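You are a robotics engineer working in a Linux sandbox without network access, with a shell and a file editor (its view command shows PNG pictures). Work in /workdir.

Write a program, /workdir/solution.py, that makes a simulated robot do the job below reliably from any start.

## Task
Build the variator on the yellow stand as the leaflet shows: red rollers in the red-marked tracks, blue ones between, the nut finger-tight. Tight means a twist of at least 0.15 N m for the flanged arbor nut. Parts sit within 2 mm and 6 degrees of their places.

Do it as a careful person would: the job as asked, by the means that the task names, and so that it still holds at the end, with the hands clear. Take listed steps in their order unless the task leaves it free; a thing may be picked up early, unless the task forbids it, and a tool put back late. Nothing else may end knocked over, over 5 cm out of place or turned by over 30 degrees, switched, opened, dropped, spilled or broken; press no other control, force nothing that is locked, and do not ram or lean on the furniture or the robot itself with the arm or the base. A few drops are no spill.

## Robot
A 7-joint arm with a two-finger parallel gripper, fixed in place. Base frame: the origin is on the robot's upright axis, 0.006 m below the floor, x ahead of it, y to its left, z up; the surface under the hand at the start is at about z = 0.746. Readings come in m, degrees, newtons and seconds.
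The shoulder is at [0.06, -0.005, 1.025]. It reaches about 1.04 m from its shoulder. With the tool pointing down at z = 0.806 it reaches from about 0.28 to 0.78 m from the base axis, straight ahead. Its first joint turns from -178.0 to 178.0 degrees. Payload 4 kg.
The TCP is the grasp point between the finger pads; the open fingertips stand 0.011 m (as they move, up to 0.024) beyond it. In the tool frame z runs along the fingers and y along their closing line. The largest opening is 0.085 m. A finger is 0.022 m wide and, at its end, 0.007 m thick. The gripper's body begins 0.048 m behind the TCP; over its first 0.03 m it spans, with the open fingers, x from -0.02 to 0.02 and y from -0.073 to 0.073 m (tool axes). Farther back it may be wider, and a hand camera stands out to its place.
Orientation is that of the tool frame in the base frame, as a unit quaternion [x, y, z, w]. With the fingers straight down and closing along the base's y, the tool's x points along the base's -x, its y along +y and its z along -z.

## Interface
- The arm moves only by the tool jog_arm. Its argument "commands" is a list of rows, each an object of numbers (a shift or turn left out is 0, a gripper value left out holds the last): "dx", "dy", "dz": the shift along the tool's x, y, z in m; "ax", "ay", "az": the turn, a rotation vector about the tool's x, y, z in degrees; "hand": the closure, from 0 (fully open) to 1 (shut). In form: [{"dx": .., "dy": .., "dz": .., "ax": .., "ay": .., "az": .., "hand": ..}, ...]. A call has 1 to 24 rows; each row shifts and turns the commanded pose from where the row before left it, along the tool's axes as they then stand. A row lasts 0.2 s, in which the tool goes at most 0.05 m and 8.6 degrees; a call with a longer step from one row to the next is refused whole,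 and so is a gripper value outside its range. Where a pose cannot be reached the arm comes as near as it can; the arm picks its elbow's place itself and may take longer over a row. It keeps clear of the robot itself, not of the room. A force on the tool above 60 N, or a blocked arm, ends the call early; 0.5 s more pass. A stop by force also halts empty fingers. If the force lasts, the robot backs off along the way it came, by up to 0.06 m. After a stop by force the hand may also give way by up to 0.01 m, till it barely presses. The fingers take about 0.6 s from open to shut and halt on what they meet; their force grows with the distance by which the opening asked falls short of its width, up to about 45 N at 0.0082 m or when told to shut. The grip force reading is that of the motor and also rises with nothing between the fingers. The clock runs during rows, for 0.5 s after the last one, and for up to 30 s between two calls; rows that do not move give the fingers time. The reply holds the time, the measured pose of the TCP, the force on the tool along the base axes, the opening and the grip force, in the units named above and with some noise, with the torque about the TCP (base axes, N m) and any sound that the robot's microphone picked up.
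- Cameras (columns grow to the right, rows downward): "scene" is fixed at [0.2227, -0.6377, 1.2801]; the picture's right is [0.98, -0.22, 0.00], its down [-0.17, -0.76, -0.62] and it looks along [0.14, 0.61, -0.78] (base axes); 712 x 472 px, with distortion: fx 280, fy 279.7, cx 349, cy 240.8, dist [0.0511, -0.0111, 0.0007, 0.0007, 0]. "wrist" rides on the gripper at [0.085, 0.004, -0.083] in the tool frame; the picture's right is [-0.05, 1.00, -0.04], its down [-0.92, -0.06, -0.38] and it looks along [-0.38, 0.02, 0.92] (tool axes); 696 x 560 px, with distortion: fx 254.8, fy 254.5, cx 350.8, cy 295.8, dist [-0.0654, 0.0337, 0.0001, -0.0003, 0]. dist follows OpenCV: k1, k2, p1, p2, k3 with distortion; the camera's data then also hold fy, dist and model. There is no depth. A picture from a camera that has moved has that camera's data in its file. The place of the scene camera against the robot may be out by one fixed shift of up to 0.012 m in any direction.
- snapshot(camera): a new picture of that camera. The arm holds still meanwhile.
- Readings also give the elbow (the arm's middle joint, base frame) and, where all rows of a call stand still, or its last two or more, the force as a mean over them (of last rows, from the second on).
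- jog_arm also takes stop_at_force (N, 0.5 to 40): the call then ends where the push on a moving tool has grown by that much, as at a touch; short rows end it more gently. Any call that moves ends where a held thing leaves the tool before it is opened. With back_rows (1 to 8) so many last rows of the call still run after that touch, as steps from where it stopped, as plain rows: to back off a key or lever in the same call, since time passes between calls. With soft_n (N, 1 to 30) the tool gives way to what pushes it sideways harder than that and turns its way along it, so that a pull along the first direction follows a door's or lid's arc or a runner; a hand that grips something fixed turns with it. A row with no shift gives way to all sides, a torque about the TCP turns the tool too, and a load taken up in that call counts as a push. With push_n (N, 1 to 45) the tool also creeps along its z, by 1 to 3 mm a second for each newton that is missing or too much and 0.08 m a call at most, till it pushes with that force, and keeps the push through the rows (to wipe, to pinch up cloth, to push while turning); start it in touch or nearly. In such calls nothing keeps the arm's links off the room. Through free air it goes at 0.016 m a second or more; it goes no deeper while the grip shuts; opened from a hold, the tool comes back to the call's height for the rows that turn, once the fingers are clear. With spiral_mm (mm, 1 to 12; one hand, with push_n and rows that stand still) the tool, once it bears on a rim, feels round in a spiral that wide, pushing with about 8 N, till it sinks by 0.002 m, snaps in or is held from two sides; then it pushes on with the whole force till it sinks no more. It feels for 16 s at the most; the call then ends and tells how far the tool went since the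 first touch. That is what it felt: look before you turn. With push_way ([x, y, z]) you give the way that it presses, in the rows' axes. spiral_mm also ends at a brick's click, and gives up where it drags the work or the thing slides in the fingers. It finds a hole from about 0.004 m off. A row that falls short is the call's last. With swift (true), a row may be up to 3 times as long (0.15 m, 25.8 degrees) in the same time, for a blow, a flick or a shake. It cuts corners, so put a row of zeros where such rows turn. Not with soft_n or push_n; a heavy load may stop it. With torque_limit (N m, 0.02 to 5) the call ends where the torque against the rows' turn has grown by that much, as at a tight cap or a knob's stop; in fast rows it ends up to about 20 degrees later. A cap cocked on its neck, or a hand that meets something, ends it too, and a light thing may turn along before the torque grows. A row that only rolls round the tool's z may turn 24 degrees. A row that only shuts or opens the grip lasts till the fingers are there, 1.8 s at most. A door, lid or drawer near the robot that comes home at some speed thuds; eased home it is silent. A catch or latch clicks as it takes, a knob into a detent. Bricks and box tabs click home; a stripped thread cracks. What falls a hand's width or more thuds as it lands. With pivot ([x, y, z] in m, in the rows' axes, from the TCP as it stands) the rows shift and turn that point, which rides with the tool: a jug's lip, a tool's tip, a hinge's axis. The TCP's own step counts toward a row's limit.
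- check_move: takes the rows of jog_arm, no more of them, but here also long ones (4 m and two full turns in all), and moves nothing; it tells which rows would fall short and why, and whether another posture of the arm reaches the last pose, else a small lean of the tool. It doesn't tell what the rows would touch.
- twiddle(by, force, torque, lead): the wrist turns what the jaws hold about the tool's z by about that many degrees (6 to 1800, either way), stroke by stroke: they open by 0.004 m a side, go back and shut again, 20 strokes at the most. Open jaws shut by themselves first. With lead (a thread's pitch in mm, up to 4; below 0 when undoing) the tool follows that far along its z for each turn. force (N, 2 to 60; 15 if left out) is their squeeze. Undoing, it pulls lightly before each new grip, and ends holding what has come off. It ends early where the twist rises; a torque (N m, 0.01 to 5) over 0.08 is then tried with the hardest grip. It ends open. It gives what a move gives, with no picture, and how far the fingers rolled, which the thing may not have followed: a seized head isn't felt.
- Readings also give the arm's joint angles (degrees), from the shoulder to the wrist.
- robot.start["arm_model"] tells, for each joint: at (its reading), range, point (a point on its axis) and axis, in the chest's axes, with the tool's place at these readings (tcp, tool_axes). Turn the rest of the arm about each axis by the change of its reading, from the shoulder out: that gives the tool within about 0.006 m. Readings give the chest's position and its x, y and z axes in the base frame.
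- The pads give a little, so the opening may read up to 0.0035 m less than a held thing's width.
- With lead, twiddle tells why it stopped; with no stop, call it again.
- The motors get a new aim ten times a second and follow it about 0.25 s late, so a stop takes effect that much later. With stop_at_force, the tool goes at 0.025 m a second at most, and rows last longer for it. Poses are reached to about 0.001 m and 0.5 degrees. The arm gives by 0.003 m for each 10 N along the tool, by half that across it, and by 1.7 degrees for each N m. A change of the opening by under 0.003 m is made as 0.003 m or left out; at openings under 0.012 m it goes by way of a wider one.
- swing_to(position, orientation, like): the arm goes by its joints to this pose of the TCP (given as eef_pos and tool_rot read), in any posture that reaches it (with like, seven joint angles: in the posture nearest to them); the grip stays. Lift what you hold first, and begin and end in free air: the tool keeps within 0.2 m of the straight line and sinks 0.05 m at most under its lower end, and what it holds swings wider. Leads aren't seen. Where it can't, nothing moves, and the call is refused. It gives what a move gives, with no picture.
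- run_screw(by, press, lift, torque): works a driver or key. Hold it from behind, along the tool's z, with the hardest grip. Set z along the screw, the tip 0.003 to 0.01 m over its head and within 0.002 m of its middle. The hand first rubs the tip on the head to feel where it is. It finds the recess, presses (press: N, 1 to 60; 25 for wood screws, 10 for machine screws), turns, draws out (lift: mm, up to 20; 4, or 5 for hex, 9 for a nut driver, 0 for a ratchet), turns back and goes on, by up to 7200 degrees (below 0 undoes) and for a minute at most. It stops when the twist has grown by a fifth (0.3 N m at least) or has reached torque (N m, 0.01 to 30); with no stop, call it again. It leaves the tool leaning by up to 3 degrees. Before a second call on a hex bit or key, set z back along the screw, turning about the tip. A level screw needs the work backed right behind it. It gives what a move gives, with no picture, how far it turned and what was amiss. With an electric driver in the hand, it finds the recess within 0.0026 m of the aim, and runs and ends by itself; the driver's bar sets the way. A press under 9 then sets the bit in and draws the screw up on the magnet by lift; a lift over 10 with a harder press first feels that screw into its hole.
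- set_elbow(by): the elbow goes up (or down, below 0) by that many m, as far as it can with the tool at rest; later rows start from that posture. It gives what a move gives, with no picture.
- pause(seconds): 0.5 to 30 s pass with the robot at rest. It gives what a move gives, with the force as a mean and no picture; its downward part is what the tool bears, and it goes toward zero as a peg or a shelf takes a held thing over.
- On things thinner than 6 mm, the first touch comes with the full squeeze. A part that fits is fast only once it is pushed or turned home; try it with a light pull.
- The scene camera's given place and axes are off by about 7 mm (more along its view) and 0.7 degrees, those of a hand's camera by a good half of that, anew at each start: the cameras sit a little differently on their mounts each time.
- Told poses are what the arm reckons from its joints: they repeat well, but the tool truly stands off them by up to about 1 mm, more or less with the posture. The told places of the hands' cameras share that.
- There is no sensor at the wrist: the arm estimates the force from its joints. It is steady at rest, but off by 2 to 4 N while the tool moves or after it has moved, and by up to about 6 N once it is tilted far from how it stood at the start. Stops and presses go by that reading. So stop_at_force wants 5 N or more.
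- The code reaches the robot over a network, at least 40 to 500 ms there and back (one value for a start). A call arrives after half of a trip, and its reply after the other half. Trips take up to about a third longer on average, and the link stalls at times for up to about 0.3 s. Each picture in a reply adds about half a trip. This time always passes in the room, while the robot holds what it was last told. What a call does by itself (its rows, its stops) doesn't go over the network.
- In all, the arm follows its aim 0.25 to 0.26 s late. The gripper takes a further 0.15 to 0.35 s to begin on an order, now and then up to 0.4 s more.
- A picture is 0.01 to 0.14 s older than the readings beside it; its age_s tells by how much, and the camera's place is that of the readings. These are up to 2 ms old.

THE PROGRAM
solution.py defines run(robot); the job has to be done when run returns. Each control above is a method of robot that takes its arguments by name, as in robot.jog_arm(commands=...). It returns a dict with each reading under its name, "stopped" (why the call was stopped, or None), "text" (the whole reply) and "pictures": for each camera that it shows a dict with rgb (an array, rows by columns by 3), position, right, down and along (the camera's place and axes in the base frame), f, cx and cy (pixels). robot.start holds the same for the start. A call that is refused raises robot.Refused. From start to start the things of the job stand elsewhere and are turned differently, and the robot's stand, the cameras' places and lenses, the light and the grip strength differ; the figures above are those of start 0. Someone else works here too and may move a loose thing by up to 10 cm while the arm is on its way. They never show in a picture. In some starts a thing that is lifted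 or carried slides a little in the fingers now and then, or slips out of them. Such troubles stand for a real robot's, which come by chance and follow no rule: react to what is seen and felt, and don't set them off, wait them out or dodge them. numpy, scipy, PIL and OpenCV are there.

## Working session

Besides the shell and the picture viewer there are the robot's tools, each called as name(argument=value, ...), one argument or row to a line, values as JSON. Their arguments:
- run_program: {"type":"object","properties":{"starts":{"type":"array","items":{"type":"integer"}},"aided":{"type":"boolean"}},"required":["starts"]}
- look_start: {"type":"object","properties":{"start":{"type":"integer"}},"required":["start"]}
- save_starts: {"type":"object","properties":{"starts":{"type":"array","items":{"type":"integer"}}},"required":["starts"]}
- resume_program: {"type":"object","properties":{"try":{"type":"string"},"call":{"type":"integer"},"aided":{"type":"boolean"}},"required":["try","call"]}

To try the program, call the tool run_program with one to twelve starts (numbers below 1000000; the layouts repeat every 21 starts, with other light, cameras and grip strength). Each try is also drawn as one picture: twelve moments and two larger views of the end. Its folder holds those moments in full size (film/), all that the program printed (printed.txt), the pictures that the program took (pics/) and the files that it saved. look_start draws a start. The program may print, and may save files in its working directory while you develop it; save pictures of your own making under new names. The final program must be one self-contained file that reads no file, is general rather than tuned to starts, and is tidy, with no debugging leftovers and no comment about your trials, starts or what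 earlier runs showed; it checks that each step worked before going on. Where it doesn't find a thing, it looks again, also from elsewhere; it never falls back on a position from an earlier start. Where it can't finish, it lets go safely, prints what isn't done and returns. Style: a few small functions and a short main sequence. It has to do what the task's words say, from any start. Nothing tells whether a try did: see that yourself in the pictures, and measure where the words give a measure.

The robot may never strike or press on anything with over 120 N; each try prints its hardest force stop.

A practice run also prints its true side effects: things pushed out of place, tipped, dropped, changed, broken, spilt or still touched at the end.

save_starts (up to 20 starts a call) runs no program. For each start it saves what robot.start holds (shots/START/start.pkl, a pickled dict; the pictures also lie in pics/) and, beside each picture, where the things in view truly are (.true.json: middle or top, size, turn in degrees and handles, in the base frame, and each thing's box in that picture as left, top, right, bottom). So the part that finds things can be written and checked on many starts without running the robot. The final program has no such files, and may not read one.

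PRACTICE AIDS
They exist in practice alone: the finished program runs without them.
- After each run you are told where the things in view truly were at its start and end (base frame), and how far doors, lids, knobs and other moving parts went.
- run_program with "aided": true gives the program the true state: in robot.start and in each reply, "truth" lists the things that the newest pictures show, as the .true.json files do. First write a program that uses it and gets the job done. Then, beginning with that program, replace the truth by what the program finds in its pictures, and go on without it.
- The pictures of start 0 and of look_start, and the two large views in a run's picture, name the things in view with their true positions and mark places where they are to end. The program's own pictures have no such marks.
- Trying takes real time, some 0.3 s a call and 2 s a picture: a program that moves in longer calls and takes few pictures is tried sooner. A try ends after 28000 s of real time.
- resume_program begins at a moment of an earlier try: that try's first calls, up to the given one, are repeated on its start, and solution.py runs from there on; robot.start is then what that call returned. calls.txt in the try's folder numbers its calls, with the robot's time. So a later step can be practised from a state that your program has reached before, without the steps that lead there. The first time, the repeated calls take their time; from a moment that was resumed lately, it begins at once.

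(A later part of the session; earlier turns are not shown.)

```bash
cd /workdir && cat src/h_build.py
```

```text
# ---------------------------------------------------------------- handling

PECKS = [(0, 0), (0, 0), *circle(0.8, 2), *circle(1.7, 2), *spun(circle(0.9, 4), 45),
         *circle(2.7, 2), *spun(circle(1.8, 4), 45)]


class Fitter:
    """Moves the parts. held is the part in the hand, with its pose in the tool frame."""

    def __init__(self, arm):
        self.arm, self.eye = arm, Eye(arm)
        self.bench = Bench(self.eye)
        self.held = self.origin = None

    def aloft(self, pose):
        """The pose, at a height where the hand clears all that is on the table."""
        lowest = min(pose[2, 3], outline(Thing(self.bench.wrist, pose))[:, 2].min() + 20)
        return self.arm.drawn_in(nudged(pose, (self.bench.foot[2] + 200 - lowest) * Z))

    def rise(self):
        above = self.aloft(self.arm.aim)
        if above[2, 3] > self.arm.pose[2, 3] + 5:
            self.arm.move(above)

    def fly_over(self, pose):
        self.rise()
        self.arm.travel(self.aloft(pose))

    def stepped_back(self, tool, rise, back=60, aside=0):
        """A pose above the tool's from which the camera looks more nearly straight down on its work."""
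        pose = self.arm.drawn_in(nudged(tool, carry(turn(heading(tool[:, 0]) * Z), [-back, aside, rise])))
        return pose if self.bench.is_free(pose, 60, self.bench.things()) else self.arm.drawn_in(nudged(tool, (rise + 30) * Z))

    def look(self):
        held = [Thing(self.held.shape, self.arm.pose @ self.held.pose)] if self.arm.load else []
        return self.eye.look(self.bench.built + held)

    def look_round(self, target, distance=320):
        """Views of the target from three sides."""
        self.rise()
        self.arm.grip(85)
        views = [self.eye.look_at(target + np.r_[aside, 0], distance) for aside in circle(70, 3)]
        for view in views:
            view.blockers += self.bench.built
        return views

    def seek(self, part):
        """Find a part again: under the hand first, then by the stand, all over the table and in its seat."""
        bench, seats = self.bench, self.bench.seats(part)
        centre = np.r_[self.arm.pose[:2, 3], bench.foot[2]]
        sightings = bench.look_for(part, self.look_round(centre), centre, 180, seats)
        if bench.missing(part):
            close = self.look_round(bench.foot + 80 * Z, 220)
            sightings += bench.look_for(part, close, bench.foot, 180, seats)
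            if bench.missing(part):
                bench.views = close + self.eye.tour(bench.foot)
                sightings += bench.look_for(part, bench.views, bench.foot, 620, seats)
            if bench.missing(part) and not bench.confirm(part, close, CREDIBLE):
                bench.note(sightings, CREDIBLE)

    def inspect(self, grasp):
        """Bring the open fingers close over a part, and see from two sides how it lies."""
        arm, thing = self.arm, grasp.thing
        viewpoint = self.stepped_back(grasp.tool, 55, aside=45)
        self.fly_over(viewpoint)
        arm.grip(grasp.width + 7)
        arm.move(viewpoint)
        views = [self.look()]
        seen = pinpoint(thing, views, thing.shape.kind.rests)
        if seen.score > CREDIBLE:
            arm.move(arm.drawn_in(nudged(grasp.tool, 45 * Z)))
            arm.feel(nudged(grasp.tool, 22 * Z), speed=25)
            views.append(self.look())
            seen = pinpoint(thing, views, thing.shape.kind.rests)
        if seen.score < (CREDIBLE + CERTAIN) / 2 or likeness(seen, views[-1:]) < FAINT:
            self.bench.blanks.append(middle(thing))
            raise Trouble("it is not where it was seen")
        return seen

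    def approach(self, things):
        """Go to one of these parts; gives a grasp that suits the way it lies."""
        bench, first = self.bench, things[0]
        try:
            grasp = bench.choose_grasp(things)
            bench.forget(grasp.thing)
        except NoWay:
            bench.forget(first)
            bench.blanks.append(middle(first))
            grasp = bench.choose_grasp([pinpoint(first, self.look_round(middle(first)), first.shape.kind.rests)])
        for _ in range(4):
            planned, grasp = grasp, bench.choose_grasp([self.inspect(grasp)], grasp)
            if length(difference(grasp.tool, planned.tool)[1]) < 25 and grasp.width == planned.width:
                return grasp
        raise Trouble("it is not clear how it lies")

    def pick(self, grasp):
        """Take the part and lift it."""
        arm, bench = self.arm, self.bench
        arm.move(nudged(grasp.tool, 18 * Z))
        short = arm.feel(grasp.tool, speed=14)
        if short > 3:
            tips = lattice([-8, 0, 8], np.array([-1, 1]) * (arm.opening / 2 + 3), [fingertip(arm.opening)])
            bench.bumps.append(carry(arm.pose, tips).reshape(-1, 3))
        if short > 6.5:
            bench.loose.append(grasp.thing)
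            raise Trouble("something is in the way of the fingers")
        arm.grip(grasp.width - (4 if grasp.shallow or short > 5 else 10))
        if abs(arm.opening - grasp.width) > 2.5:
            arm.grip(max(arm.opening, grasp.width) + 7)
            raise Trouble("the fingers missed it")
        arm.load, self.origin = arm.opening, arm.pose
        self.held = Thing(grasp.thing.shape, inv(grasp.tool) @ grasp.thing.pose)
        self.held.pose[:3, 3] -= carry(inv(grasp.tool), arm.pose[:3, 3]) * [1, 0, 1]
        bench.bumps.clear()
        arm.move(nudged(arm.aim, 30 * Z), speed=60)

    def check_hold(self, view):
        """See how the part sits in the fingers, as it may have slid. Only a large one shows its distance."""
        part, pose, line = self.held.shape, view.tool @ self.held.pose, view.tool[:3, 1]
        steady = refined(Thing(part, pose), [view], (1, 0.3, 0.3, 0.5, 2, 1), view.tool)
        ray, span = unit(pose[:3, 3] - view.pose[:3, 3]), np.arange(-9, 9.1, 0.5)
        spots = pose[:3, 3] + lattice(span, span if is_large(part) else [0]) @ [np.cross(ray, line), ray]
        attitudes = [turn(tilt * line) @ attitude(pose) @ turn(spin * Z)
                     for tilt in range(-21, 22, 3) for spin in range(-6, 7, 2)]
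        slid = refined(*candidates(part, [view], spots, attitudes), [view], (1, 0.5, 1, 1, 5, 2), view.tool)
        moved = slid.score > steady.score + 0.1 or length(difference(steady.pose, pose)[0]) > 1.3
        self.held = Thing(part, inv(view.tool) @ (slid if moved else steady).pose)

    def line_up(self):
        """Bring the held part over its seat; gives the tool's pose for that seat."""
        arm, bench, part = self.arm, self.bench, self.held.shape
        tool = bench.way_to_seat(self.held)
        if tool is None or abs(arm.load - part.kind.holds[0].width * part.size) > 2.5:
            raise Trouble("it cannot be built in as it is held")
        hover = nudged(tool, bench.headroom(part) * Z)
        self.fly_over(self.stepped_back(hover, 40))
        views = [self.look()]
        arm.move(hover, speed=80)
        views.append(self.look())
        bench.register(views)
        if bench.face:
            bench.follow_spin(views)
        if part.kind.count == 1:
            self.check_hold(views[1])
        tools = (np.array(bench.seats(part, True))[:, None] @ part.spins @ inv(self.held.pose)).reshape(-1, 4, 4)
        tool = min(tools, key=lambda option: sum(map(length, difference(option, tool))))
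        if slope(-tool[:3, 2]) > 1.5 * part.kind.slant:
            raise Trouble("it has turned in the fingers")
        return tool

    def insert(self, tool):
        """Lower the held part into its fit, trying close by where it catches."""
        arm, part = self.arm, self.held.shape
        goal = nudged(tool, part.kind.proud * part.size * Z)
        goal[2, 3] = max(goal[2, 3], outline(self.bench.built[0])[:, 2].max() - PALM + 3)
        short = arm.pose[2, 3] - goal[2, 3] - 4
        for aside in PECKS:
            aim = nudged(goal, goal[:3, :2] @ aside * [1, 1, 0])
            arm.move(nudged(aim, (short + 4) * Z), speed=30)
            short = arm.feel(nudged(aim, -2 * Z)) - 2
            if short < 2.5:
                return
        arm.move(nudged(tool, self.bench.headroom(part) * Z), speed=40)
        raise Trouble("it does not go in")

    def tighten(self):
        """Run the nut down its thread until the twist is well above finger-tight."""
        self.arm.load = 0
        for _ in range(6):
            stopped = self.arm.call("twiddle", by=1800, force=15, torque=0.4, lead=1.25 * float(self.bench.size))
            if stopped and "rose to the torque" in stopped:
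                return
        raise Trouble("it does not become tight")

    def release(self):
        """Let go of the seated part, and see that it stays in its seat."""
        arm, part = self.arm, self.held.shape
        if arm.load:
            arm.grip(arm.load + 4)
        arm.move(nudged(arm.aim, 25 * Z), speed=60)
        views = [self.look()]
        arm.move(arm.drawn_in(nudged(arm.aim, max(self.bench.headroom(part) - 25, 0) * Z)))
        for viewpoint in [self.stepped_back(arm.aim, 10, *way) for way in ((45, 35), (100, -35))]:
            arm.move(viewpoint)
            views.append(self.look())
        if not self.bench.confirm(part, views, FAINT):
            raise Trouble("it does not lie in its seat")

    def lay_down(self):
        """Set the held part down beside the stand, on its usual face if the hand can turn that far."""
        arm, bench, part = self.arm, self.bench, self.held.shape
        spots = bench.clearings(part)
        tools = (bench.way_to_table(self.held, laying, spots) for laying in layings(part.kind))
        tool = next((tool for tool in tools if tool is not None), self.origin)
        self.fly_over(tool)
        arm.move(arm.drawn_in(nudged(tool, 55 * Z)))
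        arm.feel(nudged(tool, 8 * Z), speed=25)
        arm.feel(nudged(tool, -3 * Z))
        bench.loose.append(Thing(part, arm.pose @ self.held.pose))
        arm.grip(arm.load + 7)
        arm.move(nudged(arm.aim, 30 * Z), speed=60)

    def attempt(self, part):
        """One try at building in a part of this kind, from wherever the last one left off."""
        if self.arm.load:
            self.lay_down()
        if self.bench.missing(part):
            self.seek(part)
        things = [thing for thing in self.bench.loose if thing.shape is part]
        if things:
            self.pick(self.approach(things))
            self.insert(self.line_up())
            if part.kind.prisms is NUT:
                self.tighten()
            self.release()

    def install(self, part):
        """Build in all parts of this kind, taking them anew or looking for them as need be."""
        reason = "it is not to be found"
        for _ in range(8 + 2 * part.kind.count):
            try:
                self.attempt(part)
            except Trouble as trouble:
                reason = trouble
            if sum(thing.shape is part for thing in self.bench.built) == part.kind.count:
                return
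        raise Trouble(f"{part.kind.name}: {reason}")

    def withdraw(self):
        """Put down whatever is still held, and lift the hand clear."""
        if self.arm.load:
            with suppress(Trouble):
                self.lay_down()
        with suppress(Trouble):
            self.rise()


def run(robot):
    steps = [kind.name for kind in KINDS]
    try:
        fitter = Fitter(Arm(robot))
        try:
            for part in fitter.bench.parts:
                fitter.install(part)
                steps.pop(0)
        finally:
            fitter.withdraw()
        print("The variator is built and its nut is tight.")
    except Trouble as trouble:
        print(f"Stopped ({trouble}). Not done: {', '.join(steps)}.")
```

```bash
cd /workdir && cat src/a_geo.py src/b_shapes.py src/c_vision.py
```

```text
"""Builds the scooter variator on its stand, guided by the wrist camera and by touch.

Lengths are in mm and angles in degrees; a pose is a 4 x 4 matrix in the base frame.
"""
from collections import namedtuple
from contextlib import suppress
from functools import lru_cache
from itertools import chain

import cv2
import numpy as np
from numpy.linalg import inv
from scipy.spatial.transform import Rotation

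X, Y, Z = np.eye(3)


class Trouble(Exception):
    """A step did not work."""


class NoWay(Trouble):
    """The arm cannot make a move."""


# ---------------------------------------------------------------- geometry

def shift(x=0.0, y=0.0, z=0.0):
    pose = np.eye(4)
    pose[:3, 3] = x, y, z
    return pose


def turn(vector):
    pose = np.eye(4)
    pose[:3, :3] = cv2.Rodrigues(np.radians(np.asarray(vector, float)))[0]
    return pose


def nudged(pose, by=(0, 0, 0), about=(0, 0, 0)):
    """The pose shifted, and turned about its own origin, along the base axes."""
    result = turn(about) @ pose
    result[:3, 3] = pose[:3, 3] + by
    return result


def attitude(pose):
    return nudged(pose, -pose[:3, 3])


def carry(pose, points):
    return np.asarray(points, float) @ pose[:3, :3].T + pose[:3, 3]


def difference(goal, pose):
    """The shift and the turn, along the base axes, that lead from pose to goal."""
    rotation = Rotation.from_matrix(goal[:3, :3] @ pose[:3, :3].T)
    return goal[:3, 3] - pose[:3, 3], rotation.as_rotvec(degrees=True)


def length(vector):
    return np.linalg.norm(vector, axis=-1)


def unit(vector):
    return vector / np.maximum(length(vector), 1e-9)[..., None]


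def heading(vector):
    return np.degrees(np.arctan2(vector[1], vector[0]))


def wrapped(angle, period=360):
    return (angle + period / 2) % period - period / 2


def slope(axis):
    """The angle between this axis and the upright."""
    return np.degrees(np.arccos(np.clip(axis[..., 2], -1, 1)))


def lattice(*axes):
    return np.stack(np.meshgrid(*axes, indexing="ij"), -1).astype(float)


def around(centre, radius, step, heights):
    """A grid of points about a place, at each of these heights."""
    span = np.arange(-(radius // step), radius // step + 1) * step
    return lattice(centre[0] + span, centre[1] + span, heights)


# ---------------------------------------------------------------- shapes

Prism = namedtuple("Prism", "outline low high bore", defaults=[0])
Thing = namedtuple("Thing", "shape pose score", defaults=[0.0])


def circle(radius, corners=40):
    angles = np.arange(corners) * 2 * np.pi / corners
    return radius * np.c_[np.cos(angles), np.sin(angles)]


def box(x0, x1, y0, y1):
    return np.array([[x0, y0], [x1, y0], [x1, y1], [x0, y1]], float)


def spun(outline, angle):
    return outline @ turn(angle * Z)[:2, :2].T


def prism_edges(outline, low, high, spacing):
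    """Points on a prism's edges: place, direction, and the normals of the two faces there."""
    corners = np.c_[outline, np.zeros(len(outline))]
    sides = np.roll(corners, -1, 0) - corners
    normals = np.cross(unit(sides), Z)

    def spread(extent):
        count = max(1, round(extent / spacing))
        return (np.arange(count) + 0.5) / count

    for corner, side, normal, before in zip(corners, sides, normals, np.roll(normals, 1, 0)):
        for share in spread(length(side)):
            yield corner + share * side + high * Z, unit(side), normal, Z
            yield corner + share * side + low * Z, unit(side), normal, -Z
        for share in spread(high - low) if high - low > spacing else ():
            yield corner + (low + share * (high - low)) * Z, Z, normal, before


class Shape:
    """A solid made of upright prisms, with its origin in the middle of its foot.

    clarity is the share of its edges that stand out in a picture.
    """

    def __init__(self, prisms, size=1.0, clarity=0.8):
        self.size, self.clarity = size, clarity
        prisms = [Prism(*(size * np.asarray(value) for value in p)) for p in prisms]
        corners = np.array([(*xy, z) for p in prisms for xy in p.outline for z in p[1:3]])
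        self.low, self.high = corners.min(0), corners.max(0)
        self.radius, self.height = length(corners[:, :2]).max(), self.high[2]
        self.cell = 0.4 if self.radius < 20 else 1.0
        self.origin = self.low - 2 * self.cell
        self.solid = np.zeros(((self.high - self.origin) / self.cell + 3).astype(int), bool)
        edges = []
        for prism in prisms:
            outlines = [prism.outline] + ([circle(prism.bore)[::-1]] if prism.bore else [])
            for outline in outlines:
                edges += prism_edges(outline, prism.low, prism.high, 4 * self.cell)
            self.fill(outlines, prism.low, prism.high)
        self.points, self.directions, self.left, self.right = self.without_seams(np.array(edges)).swapaxes(0, 1)
        self.sharp = (self.left * self.right).sum(1) < 0.8
        inside = np.random.default_rng(0).choice(np.flatnonzero(self.solid == self.solid.max()), 40)
        self.body = np.transpose(np.unravel_index(inside, self.solid.shape)) * self.cell + self.origin

    def fill(self, outlines, low, high):
        layer = np.zeros(self.solid.shape[:2], np.uint8)
        cells = [(o - self.origin[:2])[:, ::-1] / self.cell for o in outlines]
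        cv2.fillPoly(layer, [c.round().astype(np.int32) for c in cells], 1)
        core = cv2.erode(layer, np.ones((3, 3), np.uint8)) > 0
        first, last = np.round((np.array([low, high]) - self.origin[2]) / self.cell).astype(int)
        self.solid[:, :, first + 1:max(last, first + 2)] |= core[:, :, None]

    def without_seams(self, edges):
        """The edges other than those where one prism stands flush on another."""
        points, _, left, right = edges.swapaxes(0, 1)
        within, without = (self.contains(points + 2.5 * self.cell * (right + way * left)) for way in (-1, 1))
        return edges[without | ~within | (right[:, 2] == 0)]

    def resembles(self, rgb, distance):
        """How well each colour, seen from this distance, suits the shape, from 0 to 1."""
        return np.ones(rgb.shape[:-1])

    def facing(self, eye):
        """For each edge point, whether the face on its left, and that on its right, is turned to the eye."""
        return [((eye - self.points) * normals).sum(1) > 0 for normals in (self.left, self.right)]

    def telling(self, edges, pose, eye):
        """The sets of these edges by which the shape may be recognised, the likeliest first."""
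        return [edges]

    def contains(self, points):
        cells = np.round((points - self.origin) / self.cell).astype(int)
        cells = np.clip(cells, 0, np.array(self.solid.shape) - 1)
        return self.solid[cells[..., 0], cells[..., 1], cells[..., 2]]

    def hides(self, points, eye):
        """Whether the solid stands between each point and the eye."""
        rays = unit(eye - points) + 1e-9
        walls = (np.array([self.low, self.high])[:, None] - points) / rays
        enter, leave = np.maximum(walls.min(0).max(1), 0), walls.max(0).min(1)
        hidden = enter < leave
        steps = np.linspace(enter[hidden], leave[hidden], 60)[..., None]
        hidden[hidden] = self.contains(points[hidden] + steps * rays[hidden]).any(0)
        return hidden


def fingertip(opening):
    """How far the fingertips stand beyond the TCP at this opening."""
    return np.sqrt(57.5 ** 2 - (opening / 2 - 5.6) ** 2) - 32.8


@lru_cache
def hand(opening):
    """The room that the gripper takes up, in the tool frame."""
    tip, inner = fingertip(opening), opening / 2
    finger = [(box(-13, 13, inner - 1.5, inner + 9), tip - 39, tip + 1.5),
              (box(-10, 10, inner + 2, inner + 17), tip - 36, tip - 8),
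              (box(-22, 22, min(inner - 2, 14), inner + 34), tip - 66, tip - 36)]
    return Shape([Prism(spun(outline, angle), low, high)
                  for outline, low, high in finger for angle in (0, 180)]
                 + [Prism(box(-22, 22, -75, 75), -90, 2 - PALM)])


PALM = 48
WRIST = [Prism(circle(45), -150, -78), Prism(circle(68), -230, -150), Prism(box(40, 112, -42, 42), -170, -62)]
STAND = [Prism(box(-70, 70, -65, 65), 0, 12), Prism(circle(16), 12, 29.5),
         Prism(circle(6.5), 30, 106.5), Prism(circle(5.85), 106.5, 121.5)]
FINNED = [Prism(circle(56, 80), 7.5, 9.7), Prism(circle(15), 20.5, 29, 6.8)]
SHIM = [Prism(circle(16), 0, 1.2, 7.6)]
BOSS = [Prism(circle(12), 0, 39, 7.5)]
MOVABLE = [Prism(circle(17.5), 8, 36.3, 13.6), Prism(circle(13.6), 0, 36.3, 12.3),
           Prism(circle(56, 60), 11.4, 13.4, 15.5), Prism(circle(51.3, 60), 13.4, 24, 48.3),
           *(Prism(spun(box(43, 51, -2.4, 2.4), angle), 14, 39.2) for angle in (0, 120, 240)),
           *(Prism(spun(box(17, 47, y, y + 2.2), angle), 11, 20.3)
             for angle in range(30, 360, 60) for y in (-9.8, 7.6))]
ROLLER = [Prism(circle(8.8), 0, 14, 5.5)]
NOTCHED = np.vstack([box(39.3, 51.6, -6.4, 6.4)[[1, 0, 3, 2]], circle(52, 72)[2:23]])
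RAMP = [Prism(np.vstack([spun(NOTCHED, angle) for angle in (0, 120, 240)]), 0, 2.8),
        Prism(circle(21), 2.8, 12.8, 7.4)]
GUIDE = [Prism(np.array([[-5.7, -w], [5.7, -w], [5.7, -2.8], [-2.6, -2.8],
                         [-2.6, 2.8], [5.7, 2.8], [5.7, w], [-5.7, w]]), low, high)
         for w, low, high in ((6, 0, 4), (8, 4, 14))]
COLLAR = [Prism(circle(13), 0, 12, 7.5)]
WASHER = [Prism(circle(14), 0, 2, 6.6)]
NUT = [Prism(circle(12.2), 0, 1.8, 6.1), Prism(circle(10.9, 6), 1.8, 12.8, 6.1)]


# ---------------------------------------------------------------- pictures

def camera_pose(picture):
    pose = shift(*np.multiply(picture["position"], 1000))
    axes = np.array([picture["right"], picture["down"], picture["along"]]).T
    pose[:3, :3] = Rotation.from_matrix(axes).as_matrix()
    return pose


def sample(image, pixels):
    """The image's values at these pixels, zero outside it."""
    flat = np.asarray(pixels, np.float32).reshape(-1, 2)
    rows = np.resize(flat, (len(flat) // 256 + 1, 256, 2))
    values = cv2.remap(image, rows, None, cv2.INTER_LINEAR).reshape(-1, *image.shape[2:])
    return np.float32(values[:len(flat)]).reshape(np.shape(pixels)[:-1] + image.shape[2:])


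class View:
    """A picture with its camera's pose, its edges, the known things that block it and its white balance."""

    def __init__(self, picture, pose, blockers=(), gains=1):
        self.picture, self.pose, self.blockers, self.gains = picture, pose, list(blockers), gains
        self.focal = np.array([picture["f"], picture.get("fy", picture["f"])])
        self.centre = np.array([picture["cx"], picture["cy"]])
        self.distortion = picture.get("dist", np.zeros(5))
        self.rgb = np.ascontiguousarray(picture["rgb"], np.uint8)
        soft = cv2.GaussianBlur(16 * np.sqrt(self.rgb.astype(np.float32) + 4), (0, 0), 0.7)
        dx, dy = cv2.Scharr(soft, -1, 1, 0), cv2.Scharr(soft, -1, 0, 1)
        xx, yy, xy = (dx * dx).sum(2), (dy * dy).sum(2), (dx * dy).sum(2)
        self.dx, self.dy = dx.astype(np.int16), dy.astype(np.int16)
        self.grain = float(3 * np.sqrt(np.quantile(xx + yy, 0.3)) + 64)
        self.slant = np.dstack([xx - yy, 2 * xy]) / (xx + yy + self.grain ** 2)[..., None]

    def pixels(self, points):
        local = (points - self.pose[:3, 3]) @ self.pose[:3, :3]
        flat = local[..., :2] / np.maximum(local[..., 2:], 1)
        k1, k2, p1, p2, k3 = self.distortion
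        r2 = np.minimum((flat ** 2).sum(-1, keepdims=True), 4)
        bent = flat * (1 + r2 * (k1 + r2 * (k2 + r2 * k3)) + 2 * flat @ [[p2], [p1]])
        return (bent + r2 * [p2, p1]) * self.focal + self.centre

    def distance(self, point):
        return length(point - self.pose[:3, 3])

    def colours(self, points, offsets=0):
        return self.gains * sample(self.rgb, self.pixels(points) + offsets)

    def shows(self, points, owner=None):
        """Whether each point is in the picture, and behind no blocker other than its owner."""
        pixels, eye = self.pixels(points), self.pose[:3, 3]
        shown = ((pixels > 3) & (pixels < np.array(self.rgb.shape[1::-1]) - 4)).all(-1)
        shown &= unit(points - eye) @ self.pose[:3, 2] > 0.55
        for thing in self.blockers:
            if thing.shape is not owner:
                back = inv(thing.pose)
                shown[shown] = ~thing.shape.hides(carry(back, points[shown]), carry(back, eye))
        return shown

    def visible_edges(self, thing):
        """The numbers of the thing's edge points that this view should show."""
        shape, eye = thing.shape, carry(inv(thing.pose), self.pose[:3, 3])
        left, right = shape.facing(eye)
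        edges = np.flatnonzero(np.where(shape.sharp, left | right, left != right))
        edges = edges[self.shows(carry(thing.pose, shape.points[edges]), shape)]
        just_outside = shape.points + (shape.left + shape.right) * shape.cell / 4
        return edges[~shape.hides(just_outside[edges], eye)]

    def telling_edges(self, thing):
        return thing.shape.telling(self.visible_edges(thing), thing.pose, self.pose[:3, 3])

    def trace(self, thing, edges):
        """The pixels of these edge points, and the edges' normals in the picture."""
        points = thing.shape.points[edges]
        ends = np.array([points, points + thing.shape.directions[edges] / 10])
        pixels, ahead = self.pixels(carry(thing.pose, ends))
        return pixels, unit(ahead - pixels)[:, ::-1] * [1, -1]

    def support(self, pixels, normals):
        """How many of these edge points the picture bears out; edges that all run one way count little."""
        slants = np.c_[normals ** 2 @ [1, -1], 2 * normals.prod(1)]
        votes = (sample(self.slant, pixels) * slants).sum(-1)
        return votes.sum(-1) - 1.4 * length(votes @ (slants - slants.sum(0) / max(len(slants), 1)))

    def snap_to_edges(self, pixels, normals, reach):
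        """The nearby edge along each normal, and how clear it is."""
        steps = np.arange(-2 * reach - 1, 2 * reach + 1.1, 0.5)
        line = pixels[:, None] + steps[:, None] * normals[:, None]
        nx, ny = normals.T[..., None, None]
        change = length(sample(self.dx, line) * nx + sample(self.dy, line) * ny)
        before, here, after = change[:, :-4], change[:, 2:-2], change[:, 4:]
        peaks = (here >= change[:, 1:-3]) & (here > change[:, 3:-1])
        merit = peaks * np.sqrt(here) * np.exp(-0.5 * (steps[2:-2] / reach) ** 2)
        best = np.arange(len(pixels)), merit.argmax(1)
        bend = np.maximum(2 * here - before - after, 1e-3)[best]
        offset = steps[2:-2][best[1]] + np.clip((after - before)[best] / bend / 2, -0.5, 0.5)
        clarity = peaks[best] * here[best] ** 2 / (here[best] ** 2 + self.grain ** 2)
        return pixels + offset[:, None] * normals, clarity


def fit(scene, spread, reaches=(3, 2, 1.5, 1, 1)):
    """The numbers for which scene(numbers), a list of (view, thing), lies on the pictures' edges.

    spread tells how far from zero each number may be expected to lie.
    """
    numbers, spread = np.zeros(len(spread)), np.asarray(spread, float)
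    for reach in reaches:
        matches = []
        for view, thing in scene(numbers * spread):
            edges = view.visible_edges(thing)
            pixels, normals = view.trace(thing, edges)
            matches.append((edges, normals, *view.snap_to_edges(pixels, normals, reach)))

        def misses(trial):
            return np.concatenate([
                ((view.pixels(carry(thing.pose, thing.shape.points[edges])) - found) * normals).sum(1)
                for (view, thing), (edges, normals, found, _) in zip(scene(trial * spread), matches)])

        clarity = np.concatenate([match[3] for match in matches])
        miss, prior = misses(numbers), np.eye(len(numbers))
        slopes = np.array([(misses(numbers + 0.01 * row) - miss) / 0.01 for row in prior])
        step = np.zeros_like(numbers)
        for _ in range(5):
            weighted = slopes * clarity / (1 + ((miss + step @ slopes) / (0.5 * reach)) ** 2)
            step = -np.linalg.solve(weighted @ slopes.T + prior, weighted @ miss + numbers)
        numbers = numbers + step
    return numbers * spread


def nearest(views, point):
    """The few views that show the point best."""
    showing = [view for view in views if view.shows(point[None])[0]]
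    return sorted(showing or views, key=lambda view: view.distance(point))[:4]


def likeness(thing, views):
    """How well the pictures show the thing's edges and colour where they belong; about 1 is usual."""
    def tally(view):
        tallies = [(view.support(*view.trace(thing, edges)), len(edges)) for edges in view.telling_edges(thing)]
        return max(tallies, key=lambda pair: pair[0] / (pair[1] + 5))

    shape, body = thing.shape, carry(thing.pose, thing.shape.body)
    support, count = np.sum([tally(view) for view in views], 0)
    colours = np.concatenate([view.colours(body[view.shows(body, shape)]) for view in views])
    distance = min(view.distance(body[0]) for view in views)
    return support / (count + 10) / shape.clarity * shape.resembles(colours.sum(0) / max(len(colours), 1), distance)


def refined(thing, views, spread=(3, 3, 3, 5, 5, 10), axes=np.eye(4)):
    """The thing fitted to the pictures; spread is its freedom along and about these axes."""
    def moved(numbers):
        by, about = numbers.reshape(2, 3) @ axes[:3, :3].T
        return Thing(thing.shape, nudged(thing.pose, by, about))

    result = moved(fit(lambda numbers: [(view, moved(numbers)) for view in views], spread))
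    return result._replace(score=likeness(result, views))


def search(shape, views, spots, attitudes):
    """A quick likeness of the shape for each attitude at each of these spots, which lie close together."""
    centre = spots.mean(0)
    things = [Thing(shape, shift(*centre) @ attitude) for attitude in attitudes]
    views = [(v, (v.pixels(spots) - v.pixels(centre))[:, None]) for v in nearest(views, centre)]
    body = carry(things[0].pose, shape.body[:12])
    colours = np.median([view.colours(body, offsets).mean(1) for view, offsets in views], 0)
    suits = shape.resembles(colours, views[0][0].distance(centre))
    votes, counts = np.zeros((len(things), len(spots))), np.full((len(things), 1), 30)
    likely = suits > 0.5
    for row, thing in enumerate(things if likely.any() else ()):
        for view, offsets in views:
            edges = view.telling_edges(thing)[0]
            pixels, normals = view.trace(thing, edges[::len(edges) // 70 + 1])
            votes[row, likely] += view.support(pixels + offsets[likely], normals)
            counts[row] += len(pixels)
    return votes / counts * suits


def candidates(shape, views, spots, attitudes, count=1):
    """The likeliest poses of the shape among these spots and attitudes, the best first."""
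    spots = spots.reshape(-1, 3)
    scores, rows = np.zeros(len(spots)), np.zeros(len(spots), int)
    patches = (spots[:, :2] - spots[:, :2].min(0)) // 60 @ [1, 1000]
    for patch in np.unique(patches):
        here = np.flatnonzero(patches == patch)
        table = search(shape, views, spots[here], attitudes)
        scores[here], rows[here] = table.max(0), table.argmax(0)
    for _ in range(count):
        top = scores.argmax()
        yield Thing(shape, shift(*spots[top]) @ attitudes[rows[top]], scores[top])
        scores[length(spots[:, :2] - spots[top, :2]) < shape.radius] = -1
```

```bash
cd /workdir && cat src/d_arm.py src/e_eye.py src/f_parts.py
```

```text
# ---------------------------------------------------------------- the arm

def downward(yaw):
    """The tool pointing down, with its camera on the side of this heading."""
    return turn(yaw * Z) @ turn(180 * X)


class Arm:
    """The robot's controls in poses and mm.

    aim is the commanded pose, pose the measured one, and load the width of what is held.
    """

    def __init__(self, robot):
        self.robot, self.load = robot, 0
        model = robot.start["arm_model"]
        base, shoulder, _, elbow, _, wrist, _ = np.multiply(model["point"], 1000)
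        self.shoulder = np.multiply(robot.start["chest position"], 1000) + [*base[:2], shoulder[2]]
        self.links = length(np.diff([shoulder, elbow, wrist, np.multiply(model["tcp"], 1000)], axis=0))
        self.read(robot.start)

    def read(self, reply):
        self.pose = self.aim = shift(*np.multiply(reply["eef_pos"], 1000))
        self.pose[:3, :3] = Rotation.from_quat(reply["tool_rot"]).as_matrix()
        self.opening = reply["opening"] * 1000

    def call(self, control, **arguments):
        """Use a control; tells why it stopped early, if it did."""
        try:
            reply = getattr(self.robot, control)(**arguments)
        except self.robot.Refused as refusal:
            raise NoWay(f"the robot refused a move ({refusal})") from refusal
        self.read(reply)
        if self.opening < self.load - 3:
            self.load = 0
            raise Trouble("it slipped out of the fingers")
        return reply["stopped"]

    def outward(self, point):
        return unit((point - self.shoulder) * [1, 1, 0])

    def posture(self, pose):
        """The joint angles for this pose with the elbow up, or None if it is out of reach."""
        upper, fore, last = self.links
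        wrist = carry(pose, -last * Z) - self.shoulder
        bend = (wrist @ wrist - upper ** 2 - fore ** 2) / (2 * upper * fore)
        if not -0.8 < bend < 0.96:
            return None
        elbow = np.arccos(bend)
        lift = (np.arctan2(length(wrist[:2]), wrist[2])
                - np.arctan2(fore * np.sin(elbow), upper + fore * bend))
        lift, elbow = np.degrees([lift, elbow])
        forearm = turn(heading(wrist) * Z) @ turn((lift + elbow) * Y)
        roll, pitch, spin = Rotation.from_matrix((forearm.T @ pose)[:3, :3]).as_euler("ZYZ", True)
        return [heading(wrist), lift, 0, elbow, -roll, pitch, wrapped(180 - spin)]

    def reaches(self, pose):
        joints = self.posture(pose)
        return joints is not None and joints[5] < 112 and abs(joints[6]) < 165

    def drawn_in(self, pose):
        """The pose, brought as much nearer to the robot as its reach requires."""
        options = (nudged(pose, -way * self.outward(pose[:3, 3])) for way in range(0, 200, 5))
        return next(filter(self.posture, options), pose)

    def effort(self, pose):
        """How far the tool is from pointing down, with its camera turned away from the robot."""
        twist = wrapped(heading(pose[:3, 0]) - heading(pose[:3, 3] - self.shoulder))
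        return slope(-pose[:3, 2]) + abs(twist) / 20

    def swing(self, goal):
        """Go through free air by the joints."""
        joints = self.posture(goal)
        if joints is None:
            raise NoWay("a place is out of reach")
        if self.call("swing_to", position=(goal[:3, 3] / 1000).tolist(),
                     orientation=Rotation.from_matrix(goal[:3, :3]).as_quat().tolist(),
                     like=np.clip(joints, -170, 170).tolist()):
            raise Trouble("the arm was stopped on its way")

    def travel(self, goal):
        """Swing there or, where the robot finds no way, go in straight lines past a plain posture."""
        try:
            self.swing(goal)
        except NoWay:
            out = self.outward((self.pose[:3, 3] + goal[:3, 3]) / 2)
            x, y, _ = self.shoulder + 480 * out
            self.move(shift(x, y, max(self.pose[2, 3], goal[2, 3])) @ downward(heading(out)))
            self.move(goal)

    def jog(self, goal, speed, **options):
        """Go in a straight line; tells why the arm stopped, if it did."""
        by, about = difference(goal, self.aim)
        count = int(max(length(by) / (0.2 * speed), length(about) / 8)) + 1
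        rows = []
        for share in np.arange(count) / count:
            step = np.array([by / 1000, about]) @ nudged(self.aim, about=share * about)[:3, :3] / count
            rows.append(dict(zip(("dx", "dy", "dz", "ax", "ay", "az"), step.ravel().tolist())))
        for first in range(0, count, 24):
            stopped = self.call("jog_arm", commands=rows[first:first + 24], **options)
            if stopped:
                return stopped
        self.aim = goal

    def move(self, goal, speed=150):
        """Go in a straight line through free air, where the measured pose corrects the aim."""
        if self.jog(goal, speed):
            raise Trouble("the arm was stopped on its way")
        by, about = difference(self.pose, goal)
        share = 0.3 if length(by) < 1.5 and length(about) < 1 else 1
        self.aim = nudged(goal, share * by, share * about)

    def feel(self, goal, speed=10):
        """Go gently until something is touched; tells how far above the goal that was."""
        self.jog(goal, speed, stop_at_force=7)
        return self.pose[2, 3] - goal[2, 3]

    def grip(self, opening):
        """Drive the fingers to this opening, or against what lies between them."""
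        aim, self.load = self.aim, 0
        self.call("jog_arm", commands=[{"hand": float(np.clip(1 - opening / 85, 0, 1))}])
        self.aim = aim


# ---------------------------------------------------------------- the wrist camera

FINGER_STRIPS = [Prism(box(10.9, 11, y, y + 5.2), -26.3, 7.5) for y in (43.9, -49.1)]
TABLE_HEIGHTS = np.arange(722, 772, 8)


class Eye:
    """The wrist camera. told is its place on the tool as given, mount as calibrated."""

    def __init__(self, arm):
        self.arm, self.gains = arm, 1
        self.told = self.mount = inv(arm.pose) @ camera_pose(self.picture())

    def picture(self, camera="wrist"):
        return self.arm.robot.snapshot(camera=camera)["pictures"][camera]

    def look(self, blockers=()):
        """A new view, which also holds the tool's pose at that moment."""
        picture = self.picture()
        tool = camera_pose(picture) @ inv(self.told)
        blockers = [Thing(hand(round(self.arm.opening)), tool), *blockers]
        view = View(picture, tool @ self.mount, blockers, self.gains)
        view.tool = tool
        return view

    def look_at(self, target, distance, yaw=0, tilt=0):
        """A view of the target; yaw and tilt count from the way out from the robot."""
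        out = self.arm.outward(target)
        for angle in range(tilt, 70, 3):
            pose = turn(angle * np.cross(out, Z)) @ downward(heading(out) + yaw)
            pose[:3, 3] = target - carry(pose, self.mount[:3, 3] + distance * unit(Z - 0.25 * X))
            if self.arm.posture(pose):
                break
        self.arm.travel(self.arm.drawn_in(pose))
        return self.look()

    def tour(self, centre):
        """Views of the table on both sides of this place."""
        out, stops = self.arm.outward(centre), [(130, 60), (370, 40), (360, -140), (130, -130)]
        return [self.look_at(centre + left * np.cross(Z, out) + ahead * out, 320, tilt=12)
                for left, ahead in stops + [(-left, ahead) for left, ahead in stops[::-1]]]

    def calibrate(self, stand, views, reaches, fingers=0):
        """Fit the camera's mount, with the stand's pose and size, to views from all round.

        The open fingers, which every picture shows, count as much as so many views.
        """
        mount = self.mount
        mean = View(dict(views[0].picture, rgb=sum(v.rgb / len(views) for v in views)), mount)
        strips = [(mean, Thing(Shape(FINGER_STRIPS), np.eye(4)))] * fingers

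        def scene(numbers):
            mean.pose = self.mount = nudged(mount, numbers[:3], numbers[3:6])
            for view in views:
                view.pose = view.tool @ self.mount
            pose = nudged(stand.pose, numbers[6:9], numbers[9] * Z)
            pose[:3, :3] *= 1 + numbers[10]
            return [(view, Thing(stand.shape, pose)) for view in views] + strips

        spread = [5, 5, 5, 0.5, 0.5, 0.5, 5, 5, 8, 3, 0.04]
        pose = scene(fit(scene, spread, reaches))[0][1].pose
        shape = Shape(STAND, stand.shape.size * pose[2, 2])
        pose[:3, :3] /= pose[2, 2]
        return Thing(shape, pose, likeness(Thing(shape, pose), views))

    def balance_white(self, views):
        """Take out the colour cast, by the grey flanks of the open fingers."""
        flanks = lattice([10], [-47, 47], range(-24, 6, 2)).reshape(-1, 3)
        self.gains = 110 / np.mean([view.colours(carry(view.tool, flanks)) for view in views], (0, 1))
        for view in views:
            view.gains = self.gains


def yellow_patch(views):
    """The middle of the most stand-like yellow patch at the table's height."""
    grid = around((0, 0), 900, 4, [TABLE_HEIGHTS.mean() + 11])[:, :, 0]
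    scores = []
    for view in views:
        rgb = view.colours(grid)
        yellow = (np.minimum(rgb[..., 0], 1.4 * rgb[..., 1]) - rgb[..., 2]) / (rgb.max(2) + 40)
        scores.append(cv2.blur(yellow, (31, 31)) - 0.7 * cv2.blur(yellow, (61, 61)))
    return grid.reshape(-1, 3)[np.max(scores, 0).argmax()]


def survey(eye):
    """The stand, and views of the table round it; calibrates the camera on the way."""
    arm, scene = eye.arm, eye.picture("scene")
    clues = [View(scene, camera_pose(scene)), eye.look()]
    for distance in (270, 300, 330):
        views = [eye.look_at(yellow_patch(clues), distance + 70)]
        centre = yellow_patch(views)
        views += [eye.look_at(centre, distance, yaw) for yaw in (-120, 120, 0)]
        out = arm.outward(centre)
        attitudes = [turn((heading(out) - angle) * Z) for angle in range(0, 180, 3)]
        stand, = candidates(Shape(STAND, 0.96), views[:1], around(centre, 20, 2, TABLE_HEIGHTS), attitudes)
        stand.pose[2, 3] = TABLE_HEIGHTS.mean()
        stand = eye.calibrate(stand, views, (14, 12, 10, 8, 6, 5, 4, 3, 2))
        if stand.score > 0.75:
            views += eye.tour(centre)
            stand = eye.calibrate(stand, views, (6, 5, 4, 3, 2, 1.5))
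            stand = eye.calibrate(stand, views, (3, 2, 1.5, 1, 1), fingers=10)
            eye.balance_white(views)
            return stand, views
        eye.mount = eye.told
        clues = [eye.look_at(carry(turn(angle * Z), [550, 0, centre[2]]), 450) for angle in (30, -15, -60)]
    raise Trouble("the yellow stand is not to be seen")


# ---------------------------------------------------------------- the parts

# The fingers close to this width along the axis, on the point at this height. Their tips reach
# past it by depth, and no corner of them may sink further under it than room.
Hold = namedtuple("Hold", "width axis height depth room")

# A part looks the same when spun by its period. rests are the turns that lay it on a face, the
# usual one first. It ends at the height seat over the table. The hand takes it to proud above
# that, leaning by slant at the most.
Kind = namedtuple("Kind", "name count prisms colour clarity period rests seat holds proud slant",
                  defaults=[0, 33])
ROUND, UPRIGHT, LEANING, LYING, OVERTURNED = 5, 0 * Y, 35 * Y, 90 * Y, 180 * Y

KINDS = [
    Kind("finned face", 1, FINNED, (180, 181, 181), 0.77, ROUND, [UPRIGHT, LEANING], 23.3,
         [Hold(30.4, Y, 26, 4, 4.7)]),
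    Kind("shim", 1, SHIM, (190, 172, 105), 0.8, ROUND, [UPRIGHT, LEANING], 52.3,
         [Hold(32, Y, 0.6, 4.6, 6.5)]),
    Kind("boss", 1, BOSS, (140, 135, 126), 0.56, ROUND, [UPRIGHT, LYING], 53.5,
         [Hold(24, Y, 28, 8, 10), Hold(39, Z, 19.5, 6, 10)]),
    Kind("movable face", 1, MOVABLE, (126, 123, 118), 0.63, 120, [UPRIGHT, LEANING], 53.5,
         [Hold(34.6, Y, 31, 7, 9)]),
    *(Kind(name, 3, ROLLER, colour, 0.58, ROUND, [LYING, UPRIGHT], 71.3,
           [Hold(14, Z, 7, 1.5, 7), Hold(17.6, Y, 7, 3, 5.5)], proud=5, slant=8)
      for name, colour in (("red roller", (172, 63, 53)), ("blue roller", (66, 96, 166)))),
    Kind("ramp plate", 1, RAMP, (88, 91, 97), 0.6, 120, [UPRIGHT, LEANING], 82.5,
         [Hold(42, Y, 8.5, 4, 4.7)]),
    Kind("slide guide", 3, GUIDE, (182, 178, 159), 0.68, 360,
         [UPRIGHT, LYING, -LYING, 90 * X, -90 * X, OVERTURNED], 80.9,
         [Hold(16, Y, 10, 3.3, 5), Hold(11.4, X, 10, 3.3, 5), Hold(14, Z, 7, 3, 5)]),
    Kind("collar", 1, COLLAR, (80, 79, 81), 0.62, ROUND, [UPRIGHT, LEANING, LYING], 95.3,
         [Hold(26, Y, 8, 4, 6), Hold(12, Z, 6, 4, 10)]),
    Kind("washer", 1, WASHER, (190, 189, 189), 0.83, ROUND, [UPRIGHT, LEANING], 107.3,
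         [Hold(28, Y, 1, 4.5, 7)]),
    Kind("nut", 1, NUT, (158, 134, 71), 0.54, 60, [UPRIGHT, LEANING, 102 * Y, OVERTURNED], 109.3,
         [Hold(19, Y, 8, 4, 5.3), Hold(24.4, X, 1, 3, 6)], proud=6.5, slant=4),
]


def tone(rgb):
    """A colour's redness and blueness, and the logarithm of its brightness."""
    bright = np.max(rgb, -1, keepdims=True) + 15
    return np.concatenate([np.dot(rgb, [[1, 0], [-1, -1], [0, 1]]) / bright, np.log(bright)], -1)


class Part(Shape):
    """A kind of part, in the size that it has here."""

    def __init__(self, kind, size):
        super().__init__(kind.prisms, size, kind.clarity)
        self.kind = kind
        self.spins = np.array([turn(angle * Z) for angle in range(0, 360, kind.period)])

    def resembles(self, rgb, distance):
        """From close by, where metal may glare or mirror the hand, colour counts less."""
        usual = tone(self.kind.colour)
        slack = [0.1 + 0.2 * length(usual[:2])] * 2 + [0.5]
        return np.clip(2 - np.abs((tone(rgb) - usual) / slack).max(-1), 0.7 * (distance < 200), 1)

    def telling(self, edges, pose, eye):
        """Of a guide, the lit upper face stands out from wood or, if its sides are lit too, its silhouette."""
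        if self.kind.prisms is not GUIDE:
            return [edges]
        up, eye = pose[2, :3], carry(inv(pose), eye)
        upper = (np.maximum(self.left @ up, self.right @ up) > 0.6) & ((self.points - self.height / 2 * Z) @ up > 0)
        rim = edges[np.not_equal(*self.facing(eye))[edges]]
        return [edges[upper[edges]], rim[~self.hides(self.points[rim], 2 * self.points[rim] - eye)]]

    def resting(self, rest, yaws):
        """Its poses on a level surface, with its middle over the origin."""
        pose = turn(rest) @ shift(z=-self.height / 2)
        pose[2, 3] -= carry(pose, self.points)[:, 2].min()
        return [turn(yaw * Z) @ pose for yaw in yaws]

    def aspects(self, rest, step):
        """Those of its resting poses that look clearly different."""
        span = 360 if self.kind.period == 360 or length(rest) % 180 else step
        return self.resting(rest, range(0, span, step))


# ---------------------------------------------------------------- finding things

FAINT, CREDIBLE, CERTAIN = 0.36, 0.5, 0.66
LEVEL, LOOSE = (3, 3, 3, 0.1, 0.1, 10), (3, 3, 3, 15, 15, 10)


def middle(thing):
    return carry(thing.pose, thing.shape.height / 2 * Z)


def outline(thing):
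    return carry(thing.pose, thing.shape.points)


def is_large(shape):
    return shape.radius > 40


def best(things):
    return max(things, key=lambda thing: thing.score)


def best_spin(thing, views, angles, *freedom):
    """The thing refined from the likeliest of these spins about its axis."""
    options = [Thing(thing.shape, thing.pose @ turn(angle * Z)) for angle in angles]
    options.sort(key=lambda option: -likeness(option, views))
    return best(refined(option, views, *freedom) for option in options[:3])


def leaning(thing, views):
    """The thing fitted to the pictures, free to lean."""
    return refined(refined(thing, views, LOOSE), views, LOOSE)


def pinpoint(thing, views, rests):
    """The pose of a part that lies about there, in one of these rests."""
    part, options = thing.shape, []
    views = nearest(views, middle(thing))
    spots = around(middle(thing), 6, 1, outline(thing)[:, 2].min() + np.arange(-9, 10, 3))
    guesses = [next(candidates(part, views, spots, part.aspects(rest, 15))) for rest in rests]
    for guess, rest in zip([*guesses, thing], [*rests, LEANING]):
        found = refined(guess, views, LEVEL)
        free = leaning(found, views)
        found, spread = (free, LOOSE) if free.score > found.score + 0.08 else (found, LEVEL)
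        if part.kind.period in (60, 120):
            found = best_spin(found, views, range(0, part.kind.period, 5), spread)
        options.append(found._replace(score=found.score * (0.9 if rest is LEANING else 1)))
    return best(options)


def find_leaflet(views, foot, out):
    """The pose of the leaflet's lower edge, which is looked for behind the stand's foot."""
    edge, span = Shape([Prism(box(-210, 210, 0, 3), 0, 2)]), np.arange(-150, 150)[:, None]
    attitudes = [turn((heading(out) - 90 + angle) * Z) for angle in np.arange(-30, 30, 0.5)]
    line, = candidates(edge, views, foot + (230 + span) * out, attitudes)
    line, = candidates(edge, views, carry(line.pose, 1.5 * span * X), [turn(heading(line.pose[:, 0]) * Z)])
    return line.pose
```

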